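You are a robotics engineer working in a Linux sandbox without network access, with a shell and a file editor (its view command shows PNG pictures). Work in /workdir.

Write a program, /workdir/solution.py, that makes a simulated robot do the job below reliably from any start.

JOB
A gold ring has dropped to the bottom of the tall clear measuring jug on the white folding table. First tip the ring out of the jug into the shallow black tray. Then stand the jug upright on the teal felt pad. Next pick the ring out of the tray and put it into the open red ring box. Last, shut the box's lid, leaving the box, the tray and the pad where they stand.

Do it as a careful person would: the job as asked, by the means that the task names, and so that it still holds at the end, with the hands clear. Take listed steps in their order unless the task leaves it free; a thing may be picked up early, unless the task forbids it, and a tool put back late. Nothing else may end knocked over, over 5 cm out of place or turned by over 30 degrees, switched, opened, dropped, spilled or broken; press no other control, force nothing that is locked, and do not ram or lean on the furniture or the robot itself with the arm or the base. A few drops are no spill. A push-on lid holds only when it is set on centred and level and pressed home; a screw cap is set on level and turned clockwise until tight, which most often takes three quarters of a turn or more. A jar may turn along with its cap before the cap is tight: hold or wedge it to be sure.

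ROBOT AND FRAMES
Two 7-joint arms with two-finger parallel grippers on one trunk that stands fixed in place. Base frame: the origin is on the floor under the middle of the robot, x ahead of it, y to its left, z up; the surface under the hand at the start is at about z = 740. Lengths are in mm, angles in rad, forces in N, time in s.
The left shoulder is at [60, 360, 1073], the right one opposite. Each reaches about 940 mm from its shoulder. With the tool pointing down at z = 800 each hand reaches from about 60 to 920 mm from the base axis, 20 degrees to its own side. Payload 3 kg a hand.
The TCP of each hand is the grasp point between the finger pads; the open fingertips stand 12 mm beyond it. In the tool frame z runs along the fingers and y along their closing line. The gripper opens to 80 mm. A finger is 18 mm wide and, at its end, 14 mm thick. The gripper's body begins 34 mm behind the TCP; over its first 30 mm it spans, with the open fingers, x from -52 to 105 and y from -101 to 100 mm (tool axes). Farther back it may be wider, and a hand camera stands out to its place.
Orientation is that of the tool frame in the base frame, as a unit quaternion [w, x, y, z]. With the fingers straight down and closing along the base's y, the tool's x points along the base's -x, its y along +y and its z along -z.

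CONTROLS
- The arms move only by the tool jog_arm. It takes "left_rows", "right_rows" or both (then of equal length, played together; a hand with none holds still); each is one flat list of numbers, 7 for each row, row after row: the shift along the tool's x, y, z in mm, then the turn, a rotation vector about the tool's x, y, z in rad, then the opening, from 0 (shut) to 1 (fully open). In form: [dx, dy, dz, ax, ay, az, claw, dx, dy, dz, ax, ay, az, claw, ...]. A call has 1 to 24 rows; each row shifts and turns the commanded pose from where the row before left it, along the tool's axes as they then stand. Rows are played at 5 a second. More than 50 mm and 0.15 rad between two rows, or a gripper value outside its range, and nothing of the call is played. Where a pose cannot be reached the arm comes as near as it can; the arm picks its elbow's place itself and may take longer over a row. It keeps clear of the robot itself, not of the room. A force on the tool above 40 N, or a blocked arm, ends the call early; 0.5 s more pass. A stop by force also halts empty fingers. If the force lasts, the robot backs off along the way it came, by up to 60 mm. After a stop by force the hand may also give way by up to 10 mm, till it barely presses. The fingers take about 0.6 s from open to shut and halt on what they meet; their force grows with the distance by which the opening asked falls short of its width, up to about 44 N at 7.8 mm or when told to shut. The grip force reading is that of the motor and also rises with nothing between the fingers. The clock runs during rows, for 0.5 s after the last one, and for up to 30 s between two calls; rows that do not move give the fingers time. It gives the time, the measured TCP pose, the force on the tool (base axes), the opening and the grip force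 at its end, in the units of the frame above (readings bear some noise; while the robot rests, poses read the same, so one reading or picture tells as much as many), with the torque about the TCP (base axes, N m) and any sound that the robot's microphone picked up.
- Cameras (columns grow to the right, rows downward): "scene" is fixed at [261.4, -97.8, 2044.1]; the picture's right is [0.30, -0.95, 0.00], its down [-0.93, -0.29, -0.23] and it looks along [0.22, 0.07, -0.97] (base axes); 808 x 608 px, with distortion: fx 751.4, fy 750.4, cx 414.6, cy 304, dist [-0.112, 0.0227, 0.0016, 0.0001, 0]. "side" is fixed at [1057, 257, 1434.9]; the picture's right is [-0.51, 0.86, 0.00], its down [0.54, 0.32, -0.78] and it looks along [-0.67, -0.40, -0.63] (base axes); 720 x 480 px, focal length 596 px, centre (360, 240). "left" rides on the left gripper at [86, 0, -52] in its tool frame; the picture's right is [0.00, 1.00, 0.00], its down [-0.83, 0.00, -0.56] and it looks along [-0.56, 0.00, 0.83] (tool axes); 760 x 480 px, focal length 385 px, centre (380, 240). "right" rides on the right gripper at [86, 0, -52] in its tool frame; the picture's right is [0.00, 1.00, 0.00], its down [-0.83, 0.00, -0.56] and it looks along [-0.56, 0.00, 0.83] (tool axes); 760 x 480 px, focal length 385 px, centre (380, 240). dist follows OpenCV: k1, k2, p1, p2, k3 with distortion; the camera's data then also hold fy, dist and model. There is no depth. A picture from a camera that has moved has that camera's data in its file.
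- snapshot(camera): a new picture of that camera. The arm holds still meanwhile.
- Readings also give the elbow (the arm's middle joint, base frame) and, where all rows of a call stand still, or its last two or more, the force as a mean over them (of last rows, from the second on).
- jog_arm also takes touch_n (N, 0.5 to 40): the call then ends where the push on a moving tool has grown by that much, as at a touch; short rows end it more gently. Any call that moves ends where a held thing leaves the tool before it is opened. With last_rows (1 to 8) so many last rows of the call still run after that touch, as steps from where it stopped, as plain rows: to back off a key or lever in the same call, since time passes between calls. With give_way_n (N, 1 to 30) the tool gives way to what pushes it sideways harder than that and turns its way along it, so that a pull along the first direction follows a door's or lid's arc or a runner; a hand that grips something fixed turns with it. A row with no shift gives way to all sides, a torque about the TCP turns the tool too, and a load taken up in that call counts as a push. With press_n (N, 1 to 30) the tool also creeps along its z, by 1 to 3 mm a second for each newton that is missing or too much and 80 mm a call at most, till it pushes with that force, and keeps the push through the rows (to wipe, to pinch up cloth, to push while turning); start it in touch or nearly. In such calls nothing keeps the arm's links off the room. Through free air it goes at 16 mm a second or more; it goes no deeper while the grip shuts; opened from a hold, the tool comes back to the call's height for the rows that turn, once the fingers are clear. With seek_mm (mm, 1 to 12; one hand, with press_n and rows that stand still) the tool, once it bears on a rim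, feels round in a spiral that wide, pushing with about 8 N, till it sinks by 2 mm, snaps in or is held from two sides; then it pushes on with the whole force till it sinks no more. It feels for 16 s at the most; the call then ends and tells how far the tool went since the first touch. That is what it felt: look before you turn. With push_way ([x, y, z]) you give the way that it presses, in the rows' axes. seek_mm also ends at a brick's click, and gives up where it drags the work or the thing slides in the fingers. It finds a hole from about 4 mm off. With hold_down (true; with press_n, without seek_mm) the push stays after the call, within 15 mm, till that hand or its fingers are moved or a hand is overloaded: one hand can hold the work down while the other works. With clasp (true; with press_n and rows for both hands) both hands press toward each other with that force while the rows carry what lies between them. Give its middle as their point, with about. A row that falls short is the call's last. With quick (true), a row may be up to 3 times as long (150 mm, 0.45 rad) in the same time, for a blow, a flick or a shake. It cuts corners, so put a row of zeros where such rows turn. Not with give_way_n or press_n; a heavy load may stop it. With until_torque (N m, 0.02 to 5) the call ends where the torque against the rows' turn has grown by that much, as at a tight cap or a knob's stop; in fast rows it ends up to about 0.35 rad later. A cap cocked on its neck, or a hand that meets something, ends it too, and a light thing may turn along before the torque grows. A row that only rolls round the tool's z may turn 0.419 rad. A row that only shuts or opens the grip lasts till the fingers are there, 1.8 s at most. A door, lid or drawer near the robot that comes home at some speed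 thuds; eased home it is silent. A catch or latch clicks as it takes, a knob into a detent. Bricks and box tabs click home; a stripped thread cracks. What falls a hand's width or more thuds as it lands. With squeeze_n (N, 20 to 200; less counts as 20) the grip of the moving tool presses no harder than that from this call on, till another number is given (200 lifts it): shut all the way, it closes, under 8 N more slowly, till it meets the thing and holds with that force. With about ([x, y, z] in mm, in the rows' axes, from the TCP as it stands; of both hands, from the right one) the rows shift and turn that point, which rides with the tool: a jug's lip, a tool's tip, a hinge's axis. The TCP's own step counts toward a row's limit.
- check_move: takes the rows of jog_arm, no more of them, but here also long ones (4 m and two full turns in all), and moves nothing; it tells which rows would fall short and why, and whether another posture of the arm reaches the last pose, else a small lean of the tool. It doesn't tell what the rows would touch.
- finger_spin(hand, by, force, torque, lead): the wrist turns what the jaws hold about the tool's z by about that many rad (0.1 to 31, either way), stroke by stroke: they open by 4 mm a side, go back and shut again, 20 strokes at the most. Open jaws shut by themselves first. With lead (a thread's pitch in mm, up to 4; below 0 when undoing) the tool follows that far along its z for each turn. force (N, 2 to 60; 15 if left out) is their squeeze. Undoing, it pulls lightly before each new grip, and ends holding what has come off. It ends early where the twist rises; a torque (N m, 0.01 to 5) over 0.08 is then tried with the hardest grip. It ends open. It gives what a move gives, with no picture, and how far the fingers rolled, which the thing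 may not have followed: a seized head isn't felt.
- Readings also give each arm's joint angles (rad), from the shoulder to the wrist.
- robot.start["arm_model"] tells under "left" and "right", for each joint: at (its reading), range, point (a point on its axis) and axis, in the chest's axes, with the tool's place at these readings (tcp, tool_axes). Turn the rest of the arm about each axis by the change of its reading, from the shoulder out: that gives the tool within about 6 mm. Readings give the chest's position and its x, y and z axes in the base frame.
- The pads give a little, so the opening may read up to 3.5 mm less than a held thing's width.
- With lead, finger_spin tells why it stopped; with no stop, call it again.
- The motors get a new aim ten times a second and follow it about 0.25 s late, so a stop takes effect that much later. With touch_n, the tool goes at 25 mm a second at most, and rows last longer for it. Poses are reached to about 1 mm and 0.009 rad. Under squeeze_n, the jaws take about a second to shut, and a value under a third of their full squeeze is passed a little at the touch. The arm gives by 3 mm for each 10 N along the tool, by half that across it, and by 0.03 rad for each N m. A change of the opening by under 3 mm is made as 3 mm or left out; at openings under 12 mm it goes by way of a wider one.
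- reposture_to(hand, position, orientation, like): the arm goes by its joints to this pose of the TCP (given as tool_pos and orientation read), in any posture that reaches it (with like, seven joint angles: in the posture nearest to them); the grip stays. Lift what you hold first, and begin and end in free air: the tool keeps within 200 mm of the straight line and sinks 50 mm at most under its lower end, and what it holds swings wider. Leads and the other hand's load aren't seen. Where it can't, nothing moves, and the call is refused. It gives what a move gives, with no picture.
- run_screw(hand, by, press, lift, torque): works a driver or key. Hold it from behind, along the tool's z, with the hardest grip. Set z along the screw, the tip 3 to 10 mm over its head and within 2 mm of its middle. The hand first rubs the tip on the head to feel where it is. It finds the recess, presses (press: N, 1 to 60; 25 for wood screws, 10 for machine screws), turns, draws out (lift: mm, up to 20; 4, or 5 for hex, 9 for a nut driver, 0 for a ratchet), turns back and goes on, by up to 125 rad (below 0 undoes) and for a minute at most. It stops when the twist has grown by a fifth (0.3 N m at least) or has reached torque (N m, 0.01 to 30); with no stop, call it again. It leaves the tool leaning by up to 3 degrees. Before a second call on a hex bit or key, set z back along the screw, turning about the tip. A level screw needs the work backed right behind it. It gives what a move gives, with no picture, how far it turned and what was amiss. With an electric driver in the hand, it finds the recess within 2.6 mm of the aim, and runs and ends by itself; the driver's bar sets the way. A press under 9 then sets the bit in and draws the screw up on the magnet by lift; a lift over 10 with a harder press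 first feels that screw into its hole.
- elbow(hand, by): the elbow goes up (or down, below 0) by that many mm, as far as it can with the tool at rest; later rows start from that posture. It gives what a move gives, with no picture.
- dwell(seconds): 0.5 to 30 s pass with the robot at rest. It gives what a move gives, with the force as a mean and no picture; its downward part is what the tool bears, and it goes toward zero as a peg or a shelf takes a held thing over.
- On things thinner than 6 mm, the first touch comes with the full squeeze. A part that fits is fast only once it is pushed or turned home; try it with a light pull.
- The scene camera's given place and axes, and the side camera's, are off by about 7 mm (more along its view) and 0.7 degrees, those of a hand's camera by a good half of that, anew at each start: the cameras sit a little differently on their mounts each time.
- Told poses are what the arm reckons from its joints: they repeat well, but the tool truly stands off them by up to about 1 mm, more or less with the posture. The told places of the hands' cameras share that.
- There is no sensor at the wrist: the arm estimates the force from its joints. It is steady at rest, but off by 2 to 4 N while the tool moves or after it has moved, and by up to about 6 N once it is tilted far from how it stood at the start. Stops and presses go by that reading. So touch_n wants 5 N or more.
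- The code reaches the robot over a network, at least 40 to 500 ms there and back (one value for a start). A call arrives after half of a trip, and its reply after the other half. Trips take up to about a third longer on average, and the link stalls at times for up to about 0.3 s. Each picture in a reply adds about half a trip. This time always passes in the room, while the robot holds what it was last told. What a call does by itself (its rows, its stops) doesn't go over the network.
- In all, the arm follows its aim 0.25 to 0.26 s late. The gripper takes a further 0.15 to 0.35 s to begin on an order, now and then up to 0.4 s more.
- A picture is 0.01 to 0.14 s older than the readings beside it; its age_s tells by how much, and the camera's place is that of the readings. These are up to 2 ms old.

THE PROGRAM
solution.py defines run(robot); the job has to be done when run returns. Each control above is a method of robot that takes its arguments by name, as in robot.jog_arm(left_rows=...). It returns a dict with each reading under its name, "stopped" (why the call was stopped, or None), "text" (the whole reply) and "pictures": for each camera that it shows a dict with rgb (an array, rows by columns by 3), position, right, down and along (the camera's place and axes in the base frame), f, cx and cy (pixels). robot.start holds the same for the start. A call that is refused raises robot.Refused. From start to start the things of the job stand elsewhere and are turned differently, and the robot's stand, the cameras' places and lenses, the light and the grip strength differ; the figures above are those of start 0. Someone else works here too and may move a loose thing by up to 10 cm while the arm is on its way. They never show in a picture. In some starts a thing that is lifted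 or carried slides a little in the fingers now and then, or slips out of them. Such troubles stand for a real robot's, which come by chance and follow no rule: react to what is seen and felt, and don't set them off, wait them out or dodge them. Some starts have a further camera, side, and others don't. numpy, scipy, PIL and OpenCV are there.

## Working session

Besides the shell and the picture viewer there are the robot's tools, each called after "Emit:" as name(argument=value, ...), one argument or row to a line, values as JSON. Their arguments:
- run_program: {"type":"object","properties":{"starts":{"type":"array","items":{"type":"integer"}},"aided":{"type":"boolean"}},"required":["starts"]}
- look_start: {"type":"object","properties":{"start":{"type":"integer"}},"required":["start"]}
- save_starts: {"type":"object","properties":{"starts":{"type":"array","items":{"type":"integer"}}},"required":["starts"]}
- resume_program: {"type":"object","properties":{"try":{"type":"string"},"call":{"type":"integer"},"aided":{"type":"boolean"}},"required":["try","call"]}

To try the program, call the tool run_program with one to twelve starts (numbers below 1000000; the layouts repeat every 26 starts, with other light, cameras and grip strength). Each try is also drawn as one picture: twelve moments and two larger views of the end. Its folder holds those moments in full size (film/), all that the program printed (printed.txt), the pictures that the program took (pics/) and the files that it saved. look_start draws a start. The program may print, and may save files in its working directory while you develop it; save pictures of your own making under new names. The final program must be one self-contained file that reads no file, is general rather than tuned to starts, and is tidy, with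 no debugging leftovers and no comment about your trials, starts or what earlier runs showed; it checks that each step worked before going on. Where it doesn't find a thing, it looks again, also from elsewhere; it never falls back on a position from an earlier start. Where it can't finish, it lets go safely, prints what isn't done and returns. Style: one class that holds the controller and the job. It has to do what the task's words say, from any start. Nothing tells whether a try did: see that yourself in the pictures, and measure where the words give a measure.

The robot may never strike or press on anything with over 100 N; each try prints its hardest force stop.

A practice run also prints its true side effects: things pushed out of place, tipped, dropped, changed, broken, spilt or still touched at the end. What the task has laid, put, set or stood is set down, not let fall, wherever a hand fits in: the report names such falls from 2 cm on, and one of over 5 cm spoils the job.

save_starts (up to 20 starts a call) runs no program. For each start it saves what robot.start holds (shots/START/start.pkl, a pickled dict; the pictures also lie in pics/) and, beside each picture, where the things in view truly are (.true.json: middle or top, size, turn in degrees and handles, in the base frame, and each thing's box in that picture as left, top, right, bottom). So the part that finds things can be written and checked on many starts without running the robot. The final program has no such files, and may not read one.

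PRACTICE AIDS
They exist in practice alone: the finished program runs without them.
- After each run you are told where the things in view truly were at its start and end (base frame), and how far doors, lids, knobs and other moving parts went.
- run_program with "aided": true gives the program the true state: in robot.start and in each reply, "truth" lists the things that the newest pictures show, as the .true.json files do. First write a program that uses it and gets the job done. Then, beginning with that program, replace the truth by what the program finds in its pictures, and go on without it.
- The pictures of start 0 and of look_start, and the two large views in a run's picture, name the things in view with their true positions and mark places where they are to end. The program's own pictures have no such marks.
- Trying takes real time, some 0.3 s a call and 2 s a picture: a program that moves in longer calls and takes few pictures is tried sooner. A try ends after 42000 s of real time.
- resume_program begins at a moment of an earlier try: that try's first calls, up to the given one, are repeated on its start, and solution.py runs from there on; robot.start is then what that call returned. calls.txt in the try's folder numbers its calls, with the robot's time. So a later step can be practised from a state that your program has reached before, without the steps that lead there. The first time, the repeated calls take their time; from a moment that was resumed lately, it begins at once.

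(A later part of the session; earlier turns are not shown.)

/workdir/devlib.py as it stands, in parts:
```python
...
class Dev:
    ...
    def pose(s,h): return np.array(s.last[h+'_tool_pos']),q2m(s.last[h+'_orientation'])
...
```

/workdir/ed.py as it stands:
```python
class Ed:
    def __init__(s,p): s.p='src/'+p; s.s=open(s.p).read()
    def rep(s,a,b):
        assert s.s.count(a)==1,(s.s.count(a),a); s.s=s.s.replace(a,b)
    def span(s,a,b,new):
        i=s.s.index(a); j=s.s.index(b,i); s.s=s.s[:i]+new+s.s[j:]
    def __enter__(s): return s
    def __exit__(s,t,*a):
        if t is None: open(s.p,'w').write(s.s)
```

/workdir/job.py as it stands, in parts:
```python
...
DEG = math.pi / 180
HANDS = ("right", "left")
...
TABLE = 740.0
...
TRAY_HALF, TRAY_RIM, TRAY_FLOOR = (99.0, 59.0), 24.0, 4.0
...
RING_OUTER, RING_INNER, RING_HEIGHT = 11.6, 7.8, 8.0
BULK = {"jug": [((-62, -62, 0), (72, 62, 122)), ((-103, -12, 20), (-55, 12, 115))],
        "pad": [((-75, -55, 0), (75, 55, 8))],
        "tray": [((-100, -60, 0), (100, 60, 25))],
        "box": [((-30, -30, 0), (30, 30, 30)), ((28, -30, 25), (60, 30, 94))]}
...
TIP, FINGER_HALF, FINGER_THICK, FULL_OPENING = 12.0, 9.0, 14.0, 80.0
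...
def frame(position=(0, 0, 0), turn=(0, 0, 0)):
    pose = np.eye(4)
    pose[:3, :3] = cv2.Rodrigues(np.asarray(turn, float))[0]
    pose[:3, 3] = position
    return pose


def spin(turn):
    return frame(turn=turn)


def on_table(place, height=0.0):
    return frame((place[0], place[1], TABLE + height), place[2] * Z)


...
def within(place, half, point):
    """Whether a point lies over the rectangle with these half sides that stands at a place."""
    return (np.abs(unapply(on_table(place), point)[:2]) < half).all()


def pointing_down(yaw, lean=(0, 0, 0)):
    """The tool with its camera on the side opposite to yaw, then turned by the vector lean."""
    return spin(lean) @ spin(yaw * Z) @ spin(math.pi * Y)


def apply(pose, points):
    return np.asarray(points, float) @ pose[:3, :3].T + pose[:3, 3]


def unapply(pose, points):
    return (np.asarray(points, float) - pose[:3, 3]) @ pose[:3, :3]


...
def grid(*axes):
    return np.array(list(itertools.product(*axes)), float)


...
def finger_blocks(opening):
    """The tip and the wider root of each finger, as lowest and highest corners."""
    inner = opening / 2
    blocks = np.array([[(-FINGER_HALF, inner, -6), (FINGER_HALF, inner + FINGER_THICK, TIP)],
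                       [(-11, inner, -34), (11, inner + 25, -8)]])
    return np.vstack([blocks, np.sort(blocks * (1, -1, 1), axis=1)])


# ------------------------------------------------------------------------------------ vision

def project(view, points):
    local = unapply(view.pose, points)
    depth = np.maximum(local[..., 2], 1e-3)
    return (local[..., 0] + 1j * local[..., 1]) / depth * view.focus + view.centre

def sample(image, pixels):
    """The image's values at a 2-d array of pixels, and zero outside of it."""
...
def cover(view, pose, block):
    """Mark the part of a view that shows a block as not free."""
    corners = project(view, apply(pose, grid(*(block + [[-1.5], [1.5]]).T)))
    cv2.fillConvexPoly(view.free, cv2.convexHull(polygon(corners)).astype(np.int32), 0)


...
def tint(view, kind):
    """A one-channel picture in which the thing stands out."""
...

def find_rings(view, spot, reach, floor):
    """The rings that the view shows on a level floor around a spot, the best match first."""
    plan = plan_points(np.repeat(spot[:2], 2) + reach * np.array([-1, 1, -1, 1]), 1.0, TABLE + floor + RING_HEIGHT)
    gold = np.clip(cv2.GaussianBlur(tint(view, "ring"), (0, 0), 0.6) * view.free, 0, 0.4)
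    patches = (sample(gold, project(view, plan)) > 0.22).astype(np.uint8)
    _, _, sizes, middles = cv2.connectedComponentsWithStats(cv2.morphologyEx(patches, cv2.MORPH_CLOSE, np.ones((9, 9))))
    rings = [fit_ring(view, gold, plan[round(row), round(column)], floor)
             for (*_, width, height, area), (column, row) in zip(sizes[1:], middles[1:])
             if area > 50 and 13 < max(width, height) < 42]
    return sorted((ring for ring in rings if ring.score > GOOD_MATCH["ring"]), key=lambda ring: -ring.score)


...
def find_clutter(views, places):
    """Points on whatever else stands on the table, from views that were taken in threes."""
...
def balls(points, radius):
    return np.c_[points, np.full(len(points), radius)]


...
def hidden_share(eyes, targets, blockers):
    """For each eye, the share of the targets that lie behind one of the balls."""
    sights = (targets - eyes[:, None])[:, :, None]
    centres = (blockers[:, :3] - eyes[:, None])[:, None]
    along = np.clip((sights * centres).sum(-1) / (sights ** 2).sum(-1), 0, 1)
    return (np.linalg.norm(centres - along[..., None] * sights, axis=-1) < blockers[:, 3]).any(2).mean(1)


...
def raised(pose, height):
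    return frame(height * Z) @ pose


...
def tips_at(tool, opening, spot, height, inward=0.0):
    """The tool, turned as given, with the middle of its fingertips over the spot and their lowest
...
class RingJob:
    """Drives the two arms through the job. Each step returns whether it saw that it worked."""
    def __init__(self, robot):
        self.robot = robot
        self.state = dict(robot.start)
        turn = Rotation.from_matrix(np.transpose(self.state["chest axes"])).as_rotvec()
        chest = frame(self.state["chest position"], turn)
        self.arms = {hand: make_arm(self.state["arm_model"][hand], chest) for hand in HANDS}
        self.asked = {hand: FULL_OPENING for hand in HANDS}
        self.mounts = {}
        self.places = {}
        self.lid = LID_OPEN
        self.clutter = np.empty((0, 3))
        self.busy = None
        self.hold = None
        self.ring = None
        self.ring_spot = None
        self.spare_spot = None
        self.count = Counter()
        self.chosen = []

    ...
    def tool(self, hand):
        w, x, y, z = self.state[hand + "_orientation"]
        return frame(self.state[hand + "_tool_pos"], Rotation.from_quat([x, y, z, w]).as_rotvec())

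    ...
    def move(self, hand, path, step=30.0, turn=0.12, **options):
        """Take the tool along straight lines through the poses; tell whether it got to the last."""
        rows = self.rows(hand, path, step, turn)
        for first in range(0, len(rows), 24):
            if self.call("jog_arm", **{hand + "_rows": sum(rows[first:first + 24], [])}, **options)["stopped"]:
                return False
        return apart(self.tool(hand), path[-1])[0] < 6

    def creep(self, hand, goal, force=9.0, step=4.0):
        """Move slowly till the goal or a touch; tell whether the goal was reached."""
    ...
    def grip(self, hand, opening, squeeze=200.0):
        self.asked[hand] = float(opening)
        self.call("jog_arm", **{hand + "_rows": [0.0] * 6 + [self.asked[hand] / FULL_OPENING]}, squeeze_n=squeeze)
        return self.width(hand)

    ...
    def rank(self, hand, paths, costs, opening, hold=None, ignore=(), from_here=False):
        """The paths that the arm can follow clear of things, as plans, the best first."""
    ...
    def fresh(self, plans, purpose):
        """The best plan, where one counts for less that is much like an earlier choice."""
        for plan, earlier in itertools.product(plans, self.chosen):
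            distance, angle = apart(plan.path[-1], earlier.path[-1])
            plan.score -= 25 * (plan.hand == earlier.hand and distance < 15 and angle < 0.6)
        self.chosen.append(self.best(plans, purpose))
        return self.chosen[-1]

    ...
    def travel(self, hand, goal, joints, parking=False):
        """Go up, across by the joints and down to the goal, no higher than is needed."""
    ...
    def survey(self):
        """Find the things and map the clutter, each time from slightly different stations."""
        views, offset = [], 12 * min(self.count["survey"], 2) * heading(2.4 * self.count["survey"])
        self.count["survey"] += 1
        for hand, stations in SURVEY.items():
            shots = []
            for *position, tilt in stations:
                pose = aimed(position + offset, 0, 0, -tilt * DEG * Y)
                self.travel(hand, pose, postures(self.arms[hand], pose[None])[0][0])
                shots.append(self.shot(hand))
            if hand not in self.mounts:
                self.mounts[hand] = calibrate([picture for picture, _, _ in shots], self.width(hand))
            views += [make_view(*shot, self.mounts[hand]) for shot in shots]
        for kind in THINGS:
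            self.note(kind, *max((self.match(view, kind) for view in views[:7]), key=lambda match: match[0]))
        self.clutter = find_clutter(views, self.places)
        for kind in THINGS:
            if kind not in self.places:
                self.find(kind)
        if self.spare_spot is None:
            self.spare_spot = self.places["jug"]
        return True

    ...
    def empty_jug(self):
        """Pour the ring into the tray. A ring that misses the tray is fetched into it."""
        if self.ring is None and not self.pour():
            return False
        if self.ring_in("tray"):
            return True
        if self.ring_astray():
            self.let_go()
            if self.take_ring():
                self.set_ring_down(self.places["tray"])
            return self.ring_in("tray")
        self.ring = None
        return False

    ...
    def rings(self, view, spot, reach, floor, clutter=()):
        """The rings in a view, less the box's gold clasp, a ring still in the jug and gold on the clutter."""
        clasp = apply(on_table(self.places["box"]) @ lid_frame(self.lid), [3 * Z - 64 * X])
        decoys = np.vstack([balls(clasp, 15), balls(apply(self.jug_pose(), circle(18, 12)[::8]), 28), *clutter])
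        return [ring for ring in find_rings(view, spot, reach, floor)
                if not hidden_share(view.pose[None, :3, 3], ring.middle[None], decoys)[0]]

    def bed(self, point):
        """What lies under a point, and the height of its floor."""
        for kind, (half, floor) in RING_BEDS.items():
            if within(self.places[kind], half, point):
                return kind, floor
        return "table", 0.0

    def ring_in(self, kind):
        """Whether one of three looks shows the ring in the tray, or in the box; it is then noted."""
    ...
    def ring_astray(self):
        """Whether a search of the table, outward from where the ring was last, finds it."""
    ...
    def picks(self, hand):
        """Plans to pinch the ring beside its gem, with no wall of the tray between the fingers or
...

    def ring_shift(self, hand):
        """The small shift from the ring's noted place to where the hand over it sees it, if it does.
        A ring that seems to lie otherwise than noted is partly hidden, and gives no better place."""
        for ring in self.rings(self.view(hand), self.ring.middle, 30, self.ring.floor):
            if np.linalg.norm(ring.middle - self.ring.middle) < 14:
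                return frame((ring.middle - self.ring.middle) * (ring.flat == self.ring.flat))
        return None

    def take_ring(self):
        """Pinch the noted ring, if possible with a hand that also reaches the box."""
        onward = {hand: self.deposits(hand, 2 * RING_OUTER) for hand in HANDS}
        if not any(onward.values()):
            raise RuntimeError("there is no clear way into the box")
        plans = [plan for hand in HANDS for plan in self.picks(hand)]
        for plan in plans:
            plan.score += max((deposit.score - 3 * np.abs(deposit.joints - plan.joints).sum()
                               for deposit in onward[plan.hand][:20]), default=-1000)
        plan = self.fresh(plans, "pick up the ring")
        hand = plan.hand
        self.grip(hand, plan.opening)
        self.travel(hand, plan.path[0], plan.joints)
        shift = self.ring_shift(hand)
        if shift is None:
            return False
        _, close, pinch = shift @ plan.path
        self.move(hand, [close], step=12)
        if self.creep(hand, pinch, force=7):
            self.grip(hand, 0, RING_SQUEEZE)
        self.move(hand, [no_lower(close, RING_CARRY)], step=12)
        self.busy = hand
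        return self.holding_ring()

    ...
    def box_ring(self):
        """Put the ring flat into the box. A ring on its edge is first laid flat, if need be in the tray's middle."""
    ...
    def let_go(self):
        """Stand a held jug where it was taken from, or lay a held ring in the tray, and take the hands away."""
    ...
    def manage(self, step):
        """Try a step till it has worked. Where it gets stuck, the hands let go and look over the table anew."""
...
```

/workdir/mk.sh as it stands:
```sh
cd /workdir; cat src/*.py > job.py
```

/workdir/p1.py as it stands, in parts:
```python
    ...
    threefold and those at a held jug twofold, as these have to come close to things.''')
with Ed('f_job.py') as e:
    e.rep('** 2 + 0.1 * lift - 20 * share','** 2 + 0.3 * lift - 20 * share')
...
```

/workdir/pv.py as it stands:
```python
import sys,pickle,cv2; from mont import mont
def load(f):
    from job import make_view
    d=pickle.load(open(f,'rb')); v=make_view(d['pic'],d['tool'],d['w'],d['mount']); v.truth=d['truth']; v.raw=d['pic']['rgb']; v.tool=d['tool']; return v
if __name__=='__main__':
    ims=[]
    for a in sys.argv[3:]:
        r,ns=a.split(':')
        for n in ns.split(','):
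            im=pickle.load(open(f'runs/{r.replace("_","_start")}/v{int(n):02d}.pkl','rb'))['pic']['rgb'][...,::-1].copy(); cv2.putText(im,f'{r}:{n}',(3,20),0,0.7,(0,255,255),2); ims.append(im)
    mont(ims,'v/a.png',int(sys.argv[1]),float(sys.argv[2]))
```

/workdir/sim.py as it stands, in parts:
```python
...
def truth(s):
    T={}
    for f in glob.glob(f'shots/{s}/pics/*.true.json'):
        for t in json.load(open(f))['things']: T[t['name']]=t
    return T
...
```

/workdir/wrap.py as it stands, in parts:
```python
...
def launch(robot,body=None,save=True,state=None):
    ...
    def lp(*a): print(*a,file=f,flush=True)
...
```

View /workdir/v/a.png

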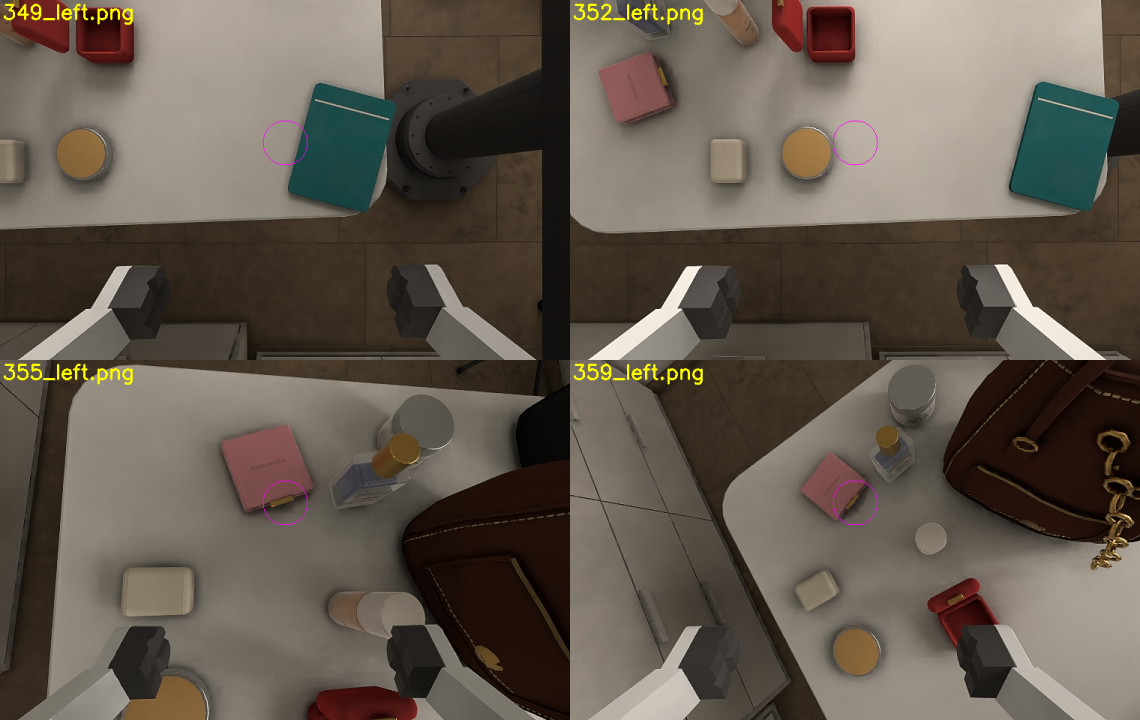

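```bash
cd /workdir && grep -n "^def " src/c_vision2.py | head -3; python3 - <<'EOF'
from ed import Ed
fn='b_vision.py' if 'def find_rings' in open('src/b_vision.py').read() else 'c_vision2.py'
with Ed(fn) as e:
    e.rep("""    patches = (sample(gold, project(view, plan)) > 0.22).astype(np.uint8)
""","""    patches = (sample(gold, project(view, plan)) > GOLD).astype(np.uint8)
""")
    e.rep('''def find_rings(view, spot, reach, floor):
''','''def shows_gold(view, point):
    """Whether the view shows gold at a point, or right beside it."""
    near = point + grid(*[(-4, 0, 4)] * 3)
    return sample(tint(view, "ring") * view.free, project(view, near[:, None])).max() > GOLD


def find_rings(view, spot, reach, floor):
''')
with Ed('b_vision.py') as e:
    e.rep("""------ vision

def project""","""------ vision

GOLD = 0.22


def project""")
with Ed('f_job.py') as e:
    e.rep("""        self.clutter = np.empty((0, 3))
""","""        self.clutter = np.empty((0, 3))
        self.first_views = []
""")
    e.rep("""        self.clutter = find_clutter(views, self.places)
""","""        self.clutter = find_clutter(views, self.places)
        self.first_views = self.first_views or views
""")
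    e.rep('''        """The rings in a view, less the box's gold clasp, a ring still in the jug and gold on the clutter."""
''','''        """The rings in a view, less the box's gold clasp, a ring still in the jug, gold on the clutter
        and gold that was there before the jug was emptied."""
''')
    e.rep("""                if not hidden_share(view.pose[None, :3, 3], ring.middle[None], decoys)[0]]
""","""                if not hidden_share(view.pose[None, :3, 3], ring.middle[None], decoys)[0]
                and sum(shows_gold(first, ring.middle) for first in self.first_views) < 3]
""")
    e.rep('''        """Pour the ring into the tray. A ring that misses the tray is fetched into it."""
''','''        """Pour the ring into the tray. If three pours don't show it there, it is sought and fetched into it."""
''')
    e.rep("""        if self.ring_astray():
            self.let_go()
""","""        if self.count["pour"] >= 3 and self.ring_astray():
            self.let_go()
""")
    e.rep('''    def ring_shift(self, hand):
''','''    def drag_ring(self):
        """Bear lightly on the ring with the shut fingers, and draw it halfway to the tray's middle."""
        ring, tray = self.ring, on_table(self.places["tray"])
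        room = np.r_[TRAY_HALF, 21] - 21
        spot = apply(tray, np.clip(unapply(tray, ring.middle), -room, room))
        pull, top = frame((tray[:3, 3] - spot) / 2), 2 * (ring.middle[2] - TABLE) - ring.floor
        starts = [tips_at(pointing_down(self.places["tray"][2] + yaw * DEG), 0, spot, top) for yaw in range(0, 360, 30)]
        paths = [[raised(start, 50), start, pull @ start] for start in starts]
        plans = [plan for hand in HANDS for plan in self.rank(hand, paths, np.zeros(len(paths)), 0)]
        plan = self.fresh(plans, "draw the ring away from the tray's walls")
        hand, (above, start, _) = plan.hand, plan.path
        self.grip(hand, 0)
        self.travel(hand, above, plan.joints)
        self.move(hand, [raised(start, 16)], step=12)
        if not self.creep(hand, raised(start, -6), force=6, step=2):
            self.move(hand, [pull @ self.tool(hand)], step=4, press_n=6)
        self.move(hand, [raised(self.tool(hand), 50)], step=12)

    def ring_shift(self, hand):
''')
    e.rep('''        """Pinch the noted ring, if possible with a hand that also reaches the box."""
''','''        """Pinch the noted ring, if possible with a hand that also reaches the box.
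        Where the tray's walls leave the fingers no room, the ring is only drawn away from them."""
''')
    e.rep("""        plans = [plan for hand in HANDS for plan in self.picks(hand)]
""","""        plans = [plan for hand in HANDS for plan in self.picks(hand)]
        if self.bed(self.ring.middle)[0] == "tray" and all(plan.gap < 6 for plan in plans):
            self.drag_ring()
            return False
""")
EOF
sh mk.sh; awk 'length>120{print FILENAME": "FNR": "length}' src/*.py
cat > t_g.py <<'EOF'
import numpy as np, glob, pickle, job, tv, collections
from job import *
from pv import load
for d in ('runs/035_start134','runs/031_start223','runs/031_start225','runs/031_start214'):
    J,T=pickle.load(open(sorted(glob.glob(d+'/s*.pkl'),key=lambda f:int(f.split('/s')[-1][:-4]))[0],'rb'))
    first=[load(f'{d}/v{i:02d}.pkl') for i in range(9)]
    for view in first:
        for kind,place in J['places'].items():
            for b in BULK[kind]: cover(view,on_table(place),np.array(b))
    out=collections.defaultdict(list)
    for f in sorted(glob.glob(d+'/v*.pkl'))[9:]:
        v=load(f); c=v.pose[:3,3]+v.pose[:3,2]*(740-v.pose[2,3])/v.pose[2,2]
        for r in find_rings(v,c,250,0):
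            if hidden_share(v.pose[None,:3,3],r.middle[None],balls(J['clutter'],20))[0]: continue
            true=np.linalg.norm((r.middle-v.truth['ring']['centre'])[:2])<12
            if np.linalg.norm(r.middle[:2]-J['places']['box'][:2])<110 and not true: continue
            out[('TRUE' if true else 'false',*(np.round(r.middle[:2]/40)*40).astype(int).tolist())].append(int(sum(shows_gold(x,r.middle) for x in first)))
    print(d,dict(out))
EOF
python3 t_g.py
```

```text
3:def fit_ring(view, gold, spot, floor):
34:def find_rings(view, spot, reach, floor):
46:def texture(view):
runs/035_start134 {('TRUE', 640, 80): [0], ('false', 480, -120): [0], ('false', 720, -280): [0], ('false', 480, -160): [0], ('false', 840, -200): [5], ('false', 440, -160): [0], ('TRUE', 560, -280): [0, 0], ('TRUE', 600, -280): [0], ('TRUE', 640, -200): [0, 0, 0, 0, 0, 0, 0, 0, 0, 0, 0, 0, 0], ('TRUE', 800, -40): [0, 0, 0, 0]}
runs/031_start223 {('false', 1200, -360): [1], ('TRUE', 640, 160): [0], ('false', 880, 40): [4], ('TRUE', 520, -160): [0, 0, 0], ('TRUE', 840, 160): [0, 0, 0, 0, 0, 0, 0, 0, 0, 0, 0, 0, 0, 0, 0, 0], ('false', 1000, 120): [4, 4, 4], ('false', 440, -400): [2], ('TRUE', 800, 120): [0, 0]}
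runs/031_start225 {('false', 1200, -360): [0], ('false', 1120, -400): [0], ('TRUE', 640, 80): [0], ('TRUE', 640, 40): [0, 0], ('false', 760, -80): [0], ('TRUE', 560, -320): [0, 0, 0], ('false', 200, 120): [1], ('TRUE', 720, -160): [0, 0], ('false', 880, -40): [4]}
runs/031_start214 {('false', 1200, -360): [1], ('TRUE', 640, 160): [0], ('false', 560, 40): [0], ('false', 840, -120): [2], ('false', 600, 120): [0], ('false', 400, -240): [5, 5], ('false', 400, 160): [6, 6], ('TRUE', 640, -80): [0, 0, 0, 0], ('TRUE', 800, 120): [0, 0]}
```

```bash
cd /workdir && grep -n snapshot runs/034_start140/calls.txt | sed -n '13,18p' | tr '\n' ';'; ls runs/035_start140/s*.pkl; grep "==" runs/035_start140/log.txt; cat > solution.py <<'EOF'
import sys; sys.path.insert(0,'/workdir')
import wrap, glob, re
from job import *
def body(J):
    J.first_views=[]; J.ring=None
    J.lp(J.manage(J.box_ring))
def run(robot):
    n=re.search(r'== stand_jug True.*call=(\d+)',open('/workdir/runs/035_start140/log.txt').read())[1]
    wrap.launch(robot,body,state=f'/workdir/runs/035_start140/s{n}.pkl')
EOF
```

```text
53:53 110.3 s snapshot;59:59 123.0 s snapshot;62:62 127.1 s snapshot;72:72 145.5 s snapshot;75:75 149.3 s snapshot;79:79 163.8 s snapshot;runs/035_start140/s105.pkl
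runs/035_start140/s118.pkl
runs/035_start140/s122.pkl
runs/035_start140/s30.pkl
runs/035_start140/s38.pkl
runs/035_start140/s53.pkl
runs/035_start140/s72.pkl
runs/035_start140/s83.pkl
runs/035_start140/s94.pkl
   == survey True t=34 cpu=16 call=30
   == take_jug True t=72 cpu=22 call=38
   == empty_jug True t=110 cpu=27 call=53
   == stand_jug True t=145 cpu=31 call=72
   == take_ring True t=168 cpu=40 call=83
   == box_ring True t=196 cpu=52 call=94
   == push_lid False t=220 cpu=59 call=105
   == push_lid True t=246 cpu=64 call=118
   == shut_lid True t=246 cpu=64 call=118
   == let_go True t=254 cpu=66 call=122
```

Emit:
resume_program(
  try="034_start140",
  call=72,
  aided=true,
)

```text
start 140: the program ran to its end; ended at 240 s after 42 calls; force stops 0; side effects: none; picture: runs/038_start140/film.png
truly, at the start (base frame, mm): measuring jug middle [630.0, 115.0, 800.0], turned -90.0 degrees; parts tray middle [529.0, -109.0, 752.0], turned 175.0 degrees; felt sleeve middle [495.0, 100.0, 743.0], turned -90.0 degrees; ring middle [627.0, 130.0, 748.0], turned -90.0 degrees; ring box middle [760.0, 30.0, 754.0], turned 96.0 degrees; ring box lid middle [715.0, 25.0, 798.0], turned to 100.0 degrees (shut 0.0, open 100.0); suede bag middle [906.0, -141.0, 879.0], turned -150.0 degrees; round bag middle [880.0, -286.0, 829.0], turned -80.0 degrees; open wax tin middle [820.0, 165.0, 747.0], turned -90.0 degrees
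truly, at the end (base frame, mm): measuring jug middle [490.0, 87.0, 806.0], turned -105.0 degrees; parts tray middle [505.0, -94.0, 752.0], turned 175.0 degrees; felt sleeve middle [495.0, 100.0, 743.0], turned -90.0 degrees; ring middle [765.0, 30.0, 756.0], turned -173.0 degrees; ring box middle [760.0, 30.0, 754.0], turned 96.0 degrees; ring box lid middle [715.0, 25.0, 798.0], turned to 100.0 degrees (shut 0.0, open 100.0); foundation bottle cap middle [900.0, 5.0, 828.0], turned -90.0 degrees; open wax tin middle [820.0, 165.0, 747.0], turned -90.0 degrees; foundation bottle middle [900.0, 5.0, 787.0], turned -90.0 degrees; wax sponge middle [920.0, 175.0, 753.0]; perfume bottle cap middle [1020.0, -12.0, 827.0], turned -80.0 degrees; suede bag middle [906.0, -141.0, 879.0], turned -150.0 degrees; perfume bottle middle [1020.0, -12.0, 785.0], turned -80.0 degrees; powder compact lid middle [1039.0, 80.0, 755.0], turned to -0.0 degrees (shut 0.0, open 115.0); powder compact middle [1040.0, 80.0, 745.0], turned -70.0 degrees; cream pot cap middle [1080.0, -75.0, 782.0], turned -90.0 degrees
truly, parts that move: ring box lid turns from 0 (shut) to 100 (open) degrees: 100 at the start, 100 to 100 on the way, 100 at the end; powder compact lid turns from 0 (shut) to 115 (open) degrees: -0 at the start, -0 to -0 on the way, -0 at the end
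```

```bash
cd /workdir && cut -c1-190 runs/038_start140/log.txt | head -50
```

```text
1 148s rep l [450.1, -155.7, 1029.1] w 80.0 Fz -0.8
   v0 tray 0.73 err [-0.2, -1.4, 0.0]
   v0 rings [(0.85, 'F', [3.1, -1.1, 0.0])]
   plan draw the ring away from the tray's walls: left #3 gap 22 score 66 q [0.8, 0.9, -0.0, 1.3, 0.0, 0.9, -0.9]
4 159s jog l [449.3, -156.6, 1029.0] w 0.0 Fz -0.3
5 161s rep l [596.1, -150.9, 814.4] w 0.0 Fz 0.3
6 162s jog l [596.4, -151.1, 779.6] w 0.0 Fz -0.6
7 165s jog l [597.0, -151.8, 763.6] w 0.0 Fz 1.0 STOP stopped in row 11 (left hand): the force on the tool changed by as much as was asked; the 
8 166s jog l [596.5, -151.6, 763.7] w 0.0 Fz 0.3 STOP stopped in row 3 (left hand): the force on the tool changed by as much as was asked; the c
9 169s jog l [564.1, -132.1, 763.7] w 0.0 Fz 5.4 tray[513, -99, 752, 175, 0] ring[572, -137, 748, -119, 5]
10 170s jog l [562.6, -131.0, 811.3] w 0.0 Fz -0.6 ring[572, -137, 748, -119, 0]
   == take_ring False t=170 cpu=8 call=10
   == box_ring False t=170 cpu=8 call=10
11 173s rep l [450.1, -156.2, 1028.7] w 0.0 Fz -0.3
   v1 tray 0.71 err [1.0, 1.0, 0.0]
   v1 rings [(0.85, 'F', [3.3, -1.7, 0.0])]
   plan draw the ring away from the tray's walls: left #3 gap 31 score 75 q [0.8, 0.8, -0.0, 1.5, 0.0, 0.8, -0.9]
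14 182s jog l [450.1, -156.2, 1028.7] w 0.0 Fz -0.3
15 184s rep l [574.7, -139.2, 814.5] w 0.0 Fz -1.0
16 185s jog l [576.1, -138.3, 779.7] w 0.0 Fz 0.3
17 188s jog l [575.3, -138.6, 763.6] w 0.0 Fz 1.6 STOP stopped in row 11 (left hand): the force on the tool changed by as much as was asked; the 
18 190s jog l [575.4, -138.5, 763.6] w 0.0 Fz 1.9 STOP stopped in row 3 (left hand): the force on the tool changed by as much as was asked; the c
19 192s jog l [546.1, -118.7, 763.6] w 0.0 Fz 6.4 tray[505, -94, 752, 175, 0] ring[557, -128, 748, -119, 5]
20 194s jog l [545.5, -118.3, 809.8] w 0.0 Fz -0.1 ring[557, -128, 748, -119, 0]
   == take_ring False t=194 cpu=17 call=20
   == box_ring False t=194 cpu=17 call=20
21 196s rep l [435.3, -143.9, 1028.6] w 0.0 Fz -0.3
   v2 tray 0.71 err [0.2, 2.0, 0.2]
   v2 rings [(0.85, 'F', [3.0, -1.2, 0.0])]
   plan pick up the ring: left #40 gap 5 score 34 q [0.9, 0.8, -0.1, 1.6, 0.1, 0.8, 1.8]
24 205s jog l [435.3, -143.9, 1028.4] w 41.7 Fz -0.3
25 210s rep l [559.8, -129.3, 813.5] w 41.7 Fz -0.9
   v3 rings [(0.88, 'F', [2.0, -3.1, 0.0])]
28 213s jog l [559.5, -130.8, 783.5] w 41.7 Fz 0.1
29 215s jog l [559.0, -131.7, 758.6] w 41.7 Fz 1.0
30 216s jog l [559.0, -131.7, 758.6] w 25.4 Fz 0.9 ring[560, -129, 748, -114, 0]
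31 218s jog l [558.9, -130.9, 796.4] w 25.4 Fz -0.3 ring[560, -129, 786, -114, 0]
   == take_ring True t=218 cpu=24 call=31
   plan bring the ring to the box: left #1188 gap 10 score 41 q [0.4, 1.1, 0.0, 0.9, -0.0, 1.1, 0.5]
   plan bring the ring to the box: left #2 gap 10 score 17
33 229s jog l [776.3, 31.3, 833.2] w 25.4 Fz 0.3 ring[779, 32, 823, -173, 1]
   lid 100 v4 box 0.75 err [-0.4, -0.6, 0.3]
36 231s jog l [762.6, 29.8, 801.0] w 25.4 Fz -0.6 ring[765, 30, 790, -173, 0]
37 233s jog l [762.3, 29.7, 781.3] w 25.4 Fz 0.1 ring[765, 30, 771, -173, 1]
38 234s jog l [762.3, 29.7, 781.3] w 30.4 Fz 0.0 ring[765, 30, 756, -173, 0]
39 236s jog l [777.9, 31.6, 831.0] w 30.4 Fz -0.3
40 239s rep l [758.8, 110.6, 989.2] w 30.4 Fz 0.4
   v5 box 0.81 err [0.0, -1.0, -0.2]
   v5 rings [(0.87, 'F', [0.3, -3.2, 0.0])]
   == box_ring True t=240 cpu=32 call=42
```

```bash
cd /workdir && python3 - <<'EOF'
from ed import Ed
with Ed('f_job.py') as e:
    e.span('    def drag_ring(self):','    def ring_shift(self, hand):','''    def hooks(self, hand):
        """Plans to dip the corner of a fingertip into the ring and draw it halfway to the tray's middle."""
        ring, tray, paths, costs = self.ring, self.places["tray"], [], []
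        pull = frame(np.r_[tray[:2] - ring.middle[:2], 0] / 2)
        for yaw, roll, pitch in itertools.product(range(0, 360, 15), (-16, -12, 12, 16), (-20, -14, 14, 20)):
            tool = pointing_down(tray[2] + yaw * DEG) @ spin((roll * X + pitch * Y) * DEG)
            dip = tips_at(tool, FULL_OPENING, ring.middle, ring.floor + RING_HEIGHT - 2, 1.0)
            tips = apply(dip, np.vstack([grid(*block.T) for block in finger_blocks(FULL_OPENING)]))
            if all(within(tray, np.subtract(TRAY_HALF, 4), tip) for tip in tips[tips[:, 2] < TABLE + TRAY_RIM]):
                paths.append([raised(dip, 50), raised(dip, 25), dip, pull @ dip])
                costs.append(-4 * abs(roll) - abs(pitch))
        return self.rank(hand, paths, costs, FULL_OPENING) if paths else []

    def hook_ring(self):
        """Draw the ring away from the tray's walls. The finger doesn't bear on it, or the tray would go along."""
        plan = self.fresh([plan for hand in HANDS for plan in self.hooks(hand)], "draw the ring off the tray's walls")
        hand, (above, close, dip, end) = plan.hand, plan.path
        self.grip(hand, FULL_OPENING)
        self.travel(hand, above, plan.joints)
        if self.move(hand, [close], step=12) and not self.creep(hand, raised(dip, -8), force=6, step=2):
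            seated = raised(self.tool(hand), 0.7)
            self.move(hand, [seated, end @ np.linalg.inv(dip) @ seated], step=4)
        self.move(hand, [raised(self.tool(hand), 50)], step=12)

''')
    e.rep("self.drag_ring()","self.hook_ring()")
EOF
sh mk.sh; awk 'length>120{print FILENAME": "FNR": "length}' src/*.py
cat > t_h.py <<'EOF'
import pickle,numpy as np,sys
from job import *
for f in ('runs/035_start140/s72.pkl',):
    d,t=pickle.load(open(f,'rb')); J=RingJob.__new__(RingJob); J.__dict__.update(d)
    for sx,sy in ((1,1),(-1,1),(-1,-1)):
      row=[]
      for a,b in ((16,16),(20,17),(17,24),(24,24),(32,17),(32,24),(38,20),(44,29),(20,36)):
        J.ring=SimpleNamespace(middle=apply(on_table(J.places['tray']),(sx*(99-a),sy*(59-b),8)),flat=True,floor=4.0,axis=Z,gem=X)
        P=[p for h in HANDS for p in J.picks(h)]; H=[p for h in HANDS for p in J.hooks(h)]
        h=max(H,key=lambda p:p.score) if H else None
        row.append(f"{a},{b}:p{max([p.gap for p in P],default=-1):.0f} h{len(H)}"+(f"/g{h.gap:.0f}c{h.cost}" if h else ''))
      print(sx,sy,*row,sep=' | ')
EOF
python3 t_h.py
```

```text
1 | 1 | 16,16:p-1 h146/g2c-84 | 20,17:p-1 h242/g9c-78 | 17,24:p-1 h293/g9c-78 | 24,24:p-1 h513/g9c-78 | 32,17:p-1 h354/g9c-78 | 32,24:p-1 h582/g9c-78 | 38,20:p5 h455/g9c-78 | 44,29:p15 h631/g9c-78 | 20,36:p5 h441/g9c-78
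-1 | 1 | 16,16:p-1 h128/g2c-84 | 20,17:p-1 h220/g9c-78 | 17,24:p-1 h301/g9c-78 | 24,24:p-1 h551/g9c-78 | 32,17:p-1 h373/g9c-78 | 32,24:p-1 h628/g9c-78 | 38,20:p5 h492/g9c-78 | 44,29:p15 h738/g9c-78 | 20,36:p5 h480/g9c-78
-1 | -1 | 16,16:p-1 h136/g2c-84 | 20,17:p-1 h216/g9c-78 | 17,24:p-1 h262/g9c-78 | 24,24:p-1 h494/g9c-78 | 32,17:p-1 h324/g9c-78 | 32,24:p-1 h566/g9c-78 | 38,20:p5 h420/g9c-78 | 44,29:p15 h593/g9c-78 | 20,36:p5 h446/g9c-78
```

```bash
cd /workdir && cat > solution.py <<'EOF'
import sys; sys.path.insert(0,'/workdir')
import wrap, glob, re, job
from job import *
def shove(J,local):
    J.ring_in('tray'); tray=on_table(J.places['tray']); goal=apply(tray,(*local,8)); real=J.ring.middle.copy()
    J.ring.middle=goal
    plan=max([p for h in HANDS for p in J.hooks(h)],key=lambda p:p.score); back=frame((real-goal)*(1,1,0)); hand=plan.hand
    above,close,dip,_=back@plan.path
    J.grip(hand,80); J.travel(hand,above,plan.joints); J.move(hand,[close],step=12); J.creep(hand,raised(dip,-8),force=6,step=2)
    s=raised(J.tool(hand),0.7); J.move(hand,[s,np.linalg.inv(back)@s],step=4); J.move(hand,[raised(J.tool(hand),50)],step=12)
def body(J):
    J.first_views=[]; J.ring=None
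    J.box_ring(); J.lp('--- shove'); shove(J,(-84,44)); J.lp('--- job')
    J.lp(J.manage(J.box_ring))
def run(robot):
    wrap.launch(robot,body,state='/workdir/runs/035_start140/s72.pkl')
EOF
```

```text
(no output)
```

Emit:
resume_program(
  try="034_start140",
  call=72,
  aided=true,
)

```text
start 140: the program ran to its end; ended at 300 s after 56 calls; force stops 0; side effects: none; picture: runs/039_start140/film.png
truly, at the start (base frame, mm): measuring jug middle [630.0, 115.0, 800.0], turned -90.0 degrees; parts tray middle [529.0, -109.0, 752.0], turned 175.0 degrees; felt sleeve middle [495.0, 100.0, 743.0], turned -90.0 degrees; ring middle [627.0, 130.0, 748.0], turned -90.0 degrees; ring box middle [760.0, 30.0, 754.0], turned 96.0 degrees; ring box lid middle [715.0, 25.0, 798.0], turned to 100.0 degrees (shut 0.0, open 100.0); suede bag middle [906.0, -141.0, 879.0], turned -150.0 degrees; round bag middle [880.0, -286.0, 829.0], turned -80.0 degrees; open wax tin middle [820.0, 165.0, 747.0], turned -90.0 degrees
truly, at the end (base frame, mm): measuring jug middle [490.0, 87.0, 806.0], turned -105.0 degrees; parts tray middle [529.0, -109.0, 752.0], turned 175.0 degrees; felt sleeve middle [495.0, 100.0, 743.0], turned -90.0 degrees; ring middle [762.0, 30.0, 756.0], turned -7.0 degrees; ring box middle [760.0, 30.0, 754.0], turned 96.0 degrees; ring box lid middle [715.0, 25.0, 798.0], turned to 100.0 degrees (shut 0.0, open 100.0); foundation bottle cap middle [900.0, 5.0, 828.0], turned -90.0 degrees; open wax tin middle [820.0, 165.0, 747.0], turned -90.0 degrees; foundation bottle middle [900.0, 5.0, 787.0], turned -90.0 degrees; wax sponge middle [920.0, 175.0, 753.0]; perfume bottle cap middle [1020.0, -12.0, 827.0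], turned -80.0 degrees; suede bag middle [906.0, -141.0, 879.0], turned -150.0 degrees; perfume bottle middle [1020.0, -12.0, 785.0], turned -80.0 degrees; powder compact lid middle [1039.0, 80.0, 755.0], turned to -0.0 degrees (shut 0.0, open 115.0); powder compact middle [1040.0, 80.0, 745.0], turned -70.0 degrees; cream pot cap middle [1080.0, -75.0, 782.0], turned -90.0 degrees
truly, parts that move: ring box lid turns from 0 (shut) to 100 (open) degrees: 100 at the start, 100 to 100 on the way, 100 at the end; powder compact lid turns from 0 (shut) to 115 (open) degrees: -0 at the start, -0 to -0 on the way, -0 at the end
```

```bash
cd /workdir && sed 's/STOP stopped in row.*/STOP/' runs/039_start140/log.txt | grep -vE " rep |tray 0\.|== take" | cut -c1-150 | head -56
```

```text
   v0 rings [(0.85, 'F', [3.5, -1.5, 0.0])]
   plan draw the ring off the tray's walls: right #30 gap 9 score 126 q [0.1, 0.5, 0.4, 2.2, 0.4, 0.1, -3.3]
4 159s jog r [380.1, -560.1, 1150.0] w 80.0 Fz -0.5
7 169s jog r [591.9, -103.0, 803.0] w 80.0 Fz 0.9
8 173s jog r [591.8, -102.9, 776.1] w 80.0 Fz 0.9 STOP
9 175s jog r [591.8, -103.2, 775.8] w 80.0 Fz 2.5 STOP
10 177s jog r [558.2, -81.7, 776.6] w 80.0 Fz 0.9 ring[565, -131, 748, -118, 0]
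11 179s jog r [558.2, -83.3, 825.9] w 80.0 Fz -1.5
   == box_ring False t=179 cpu=10 call=11
--- shove
   v1 rings [(0.86, 'F', [3.3, -2.4, 0.0])]
16 191s jog r [380.1, -559.9, 1149.9] w 80.0 Fz 0.0
19 200s jog r [593.8, -93.2, 803.3] w 80.0 Fz 1.1
20 204s jog r [594.3, -92.4, 776.3] w 80.0 Fz 1.4 STOP
21 205s jog r [594.2, -92.6, 776.4] w 80.0 Fz 2.2 STOP
22 209s jog r [635.7, -118.5, 776.7] w 80.0 Fz 1.6 ring[603, -153, 748, -122, 0]
23 210s jog r [636.0, -118.2, 826.8] w 80.0 Fz 0.3
--- job
   v2 rings [(0.78, 'F', [1.5, -1.7, 0.0])]
   plan draw the ring off the tray's walls: right #177 gap 9 score 126 q [0.1, 0.6, 0.2, 2.1, 0.5, 0.3, -2.1]
27 226s jog r [575.9, -187.3, 1028.5] w 80.0 Fz 1.3
29 233s jog r [647.0, -131.0, 803.9] w 80.0 Fz -0.9
30 237s jog r [646.5, -130.8, 775.7] w 80.0 Fz 0.3 STOP
31 238s jog r [646.7, -131.1, 775.6] w 80.0 Fz 0.5 STOP
32 241s jog r [608.2, -109.2, 776.7] w 80.0 Fz 3.1 ring[568, -132, 748, -110, 0]
33 243s jog r [608.1, -109.3, 825.2] w 80.0 Fz -1.8
   == box_ring False t=243 cpu=22 call=33
   v3 rings [(0.85, 'F', [3.4, -0.6, 0.0])]
   plan pick up the ring: left #42 gap 23 score 74 q [0.8, 0.8, -0.0, 1.5, -0.0, 0.8, -0.9]
37 257s jog l [380.4, 560.0, 1150.5] w 42.1 Fz -0.5
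   v4 rings [(0.89, 'F', [2.9, -0.1, 0.0])]
42 266s jog l [569.4, -132.1, 783.2] w 42.1 Fz 0.3
43 268s jog l [570.0, -132.4, 758.8] w 42.1 Fz 0.5
44 270s jog l [570.1, -132.4, 759.0] w 26.5 Fz 0.2 ring[570, -132, 748, -109, 0]
45 271s jog l [569.6, -132.3, 796.6] w 26.5 Fz 0.3 ring[570, -132, 785, -109, 0]
   plan bring the ring to the box: left #1188 gap 10 score 41 q [0.4, 1.1, 0.0, 0.9, -0.0, 1.1, 0.5]
   plan bring the ring to the box: left #2 gap 10 score 15
47 288s jog l [776.6, 31.3, 832.5] w 26.5 Fz 0.4 ring[777, 31, 821, -8, 0]
   lid 100 v5 box 0.75 err [-0.8, -0.2, 0.3]
50 290s jog l [762.0, 30.1, 801.3] w 26.5 Fz -1.5 ring[762, 30, 790, -7, 0]
51 292s jog l [761.9, 30.3, 780.4] w 26.5 Fz 0.4 ring[762, 30, 769, -7, 1]
52 294s jog l [761.9, 30.2, 780.5] w 31.6 Fz 0.6 ring[762, 30, 756, -7, 0]
53 295s jog l [776.7, 31.4, 830.8] w 31.6 Fz -0.1
   v6 box 0.82 err [0.0, -1.0, 0.3]
   v6 rings [(0.88, 'F', [0.3, 2.8, 0.0])]
   == box_ring True t=299 cpu=44 call=56
True
```

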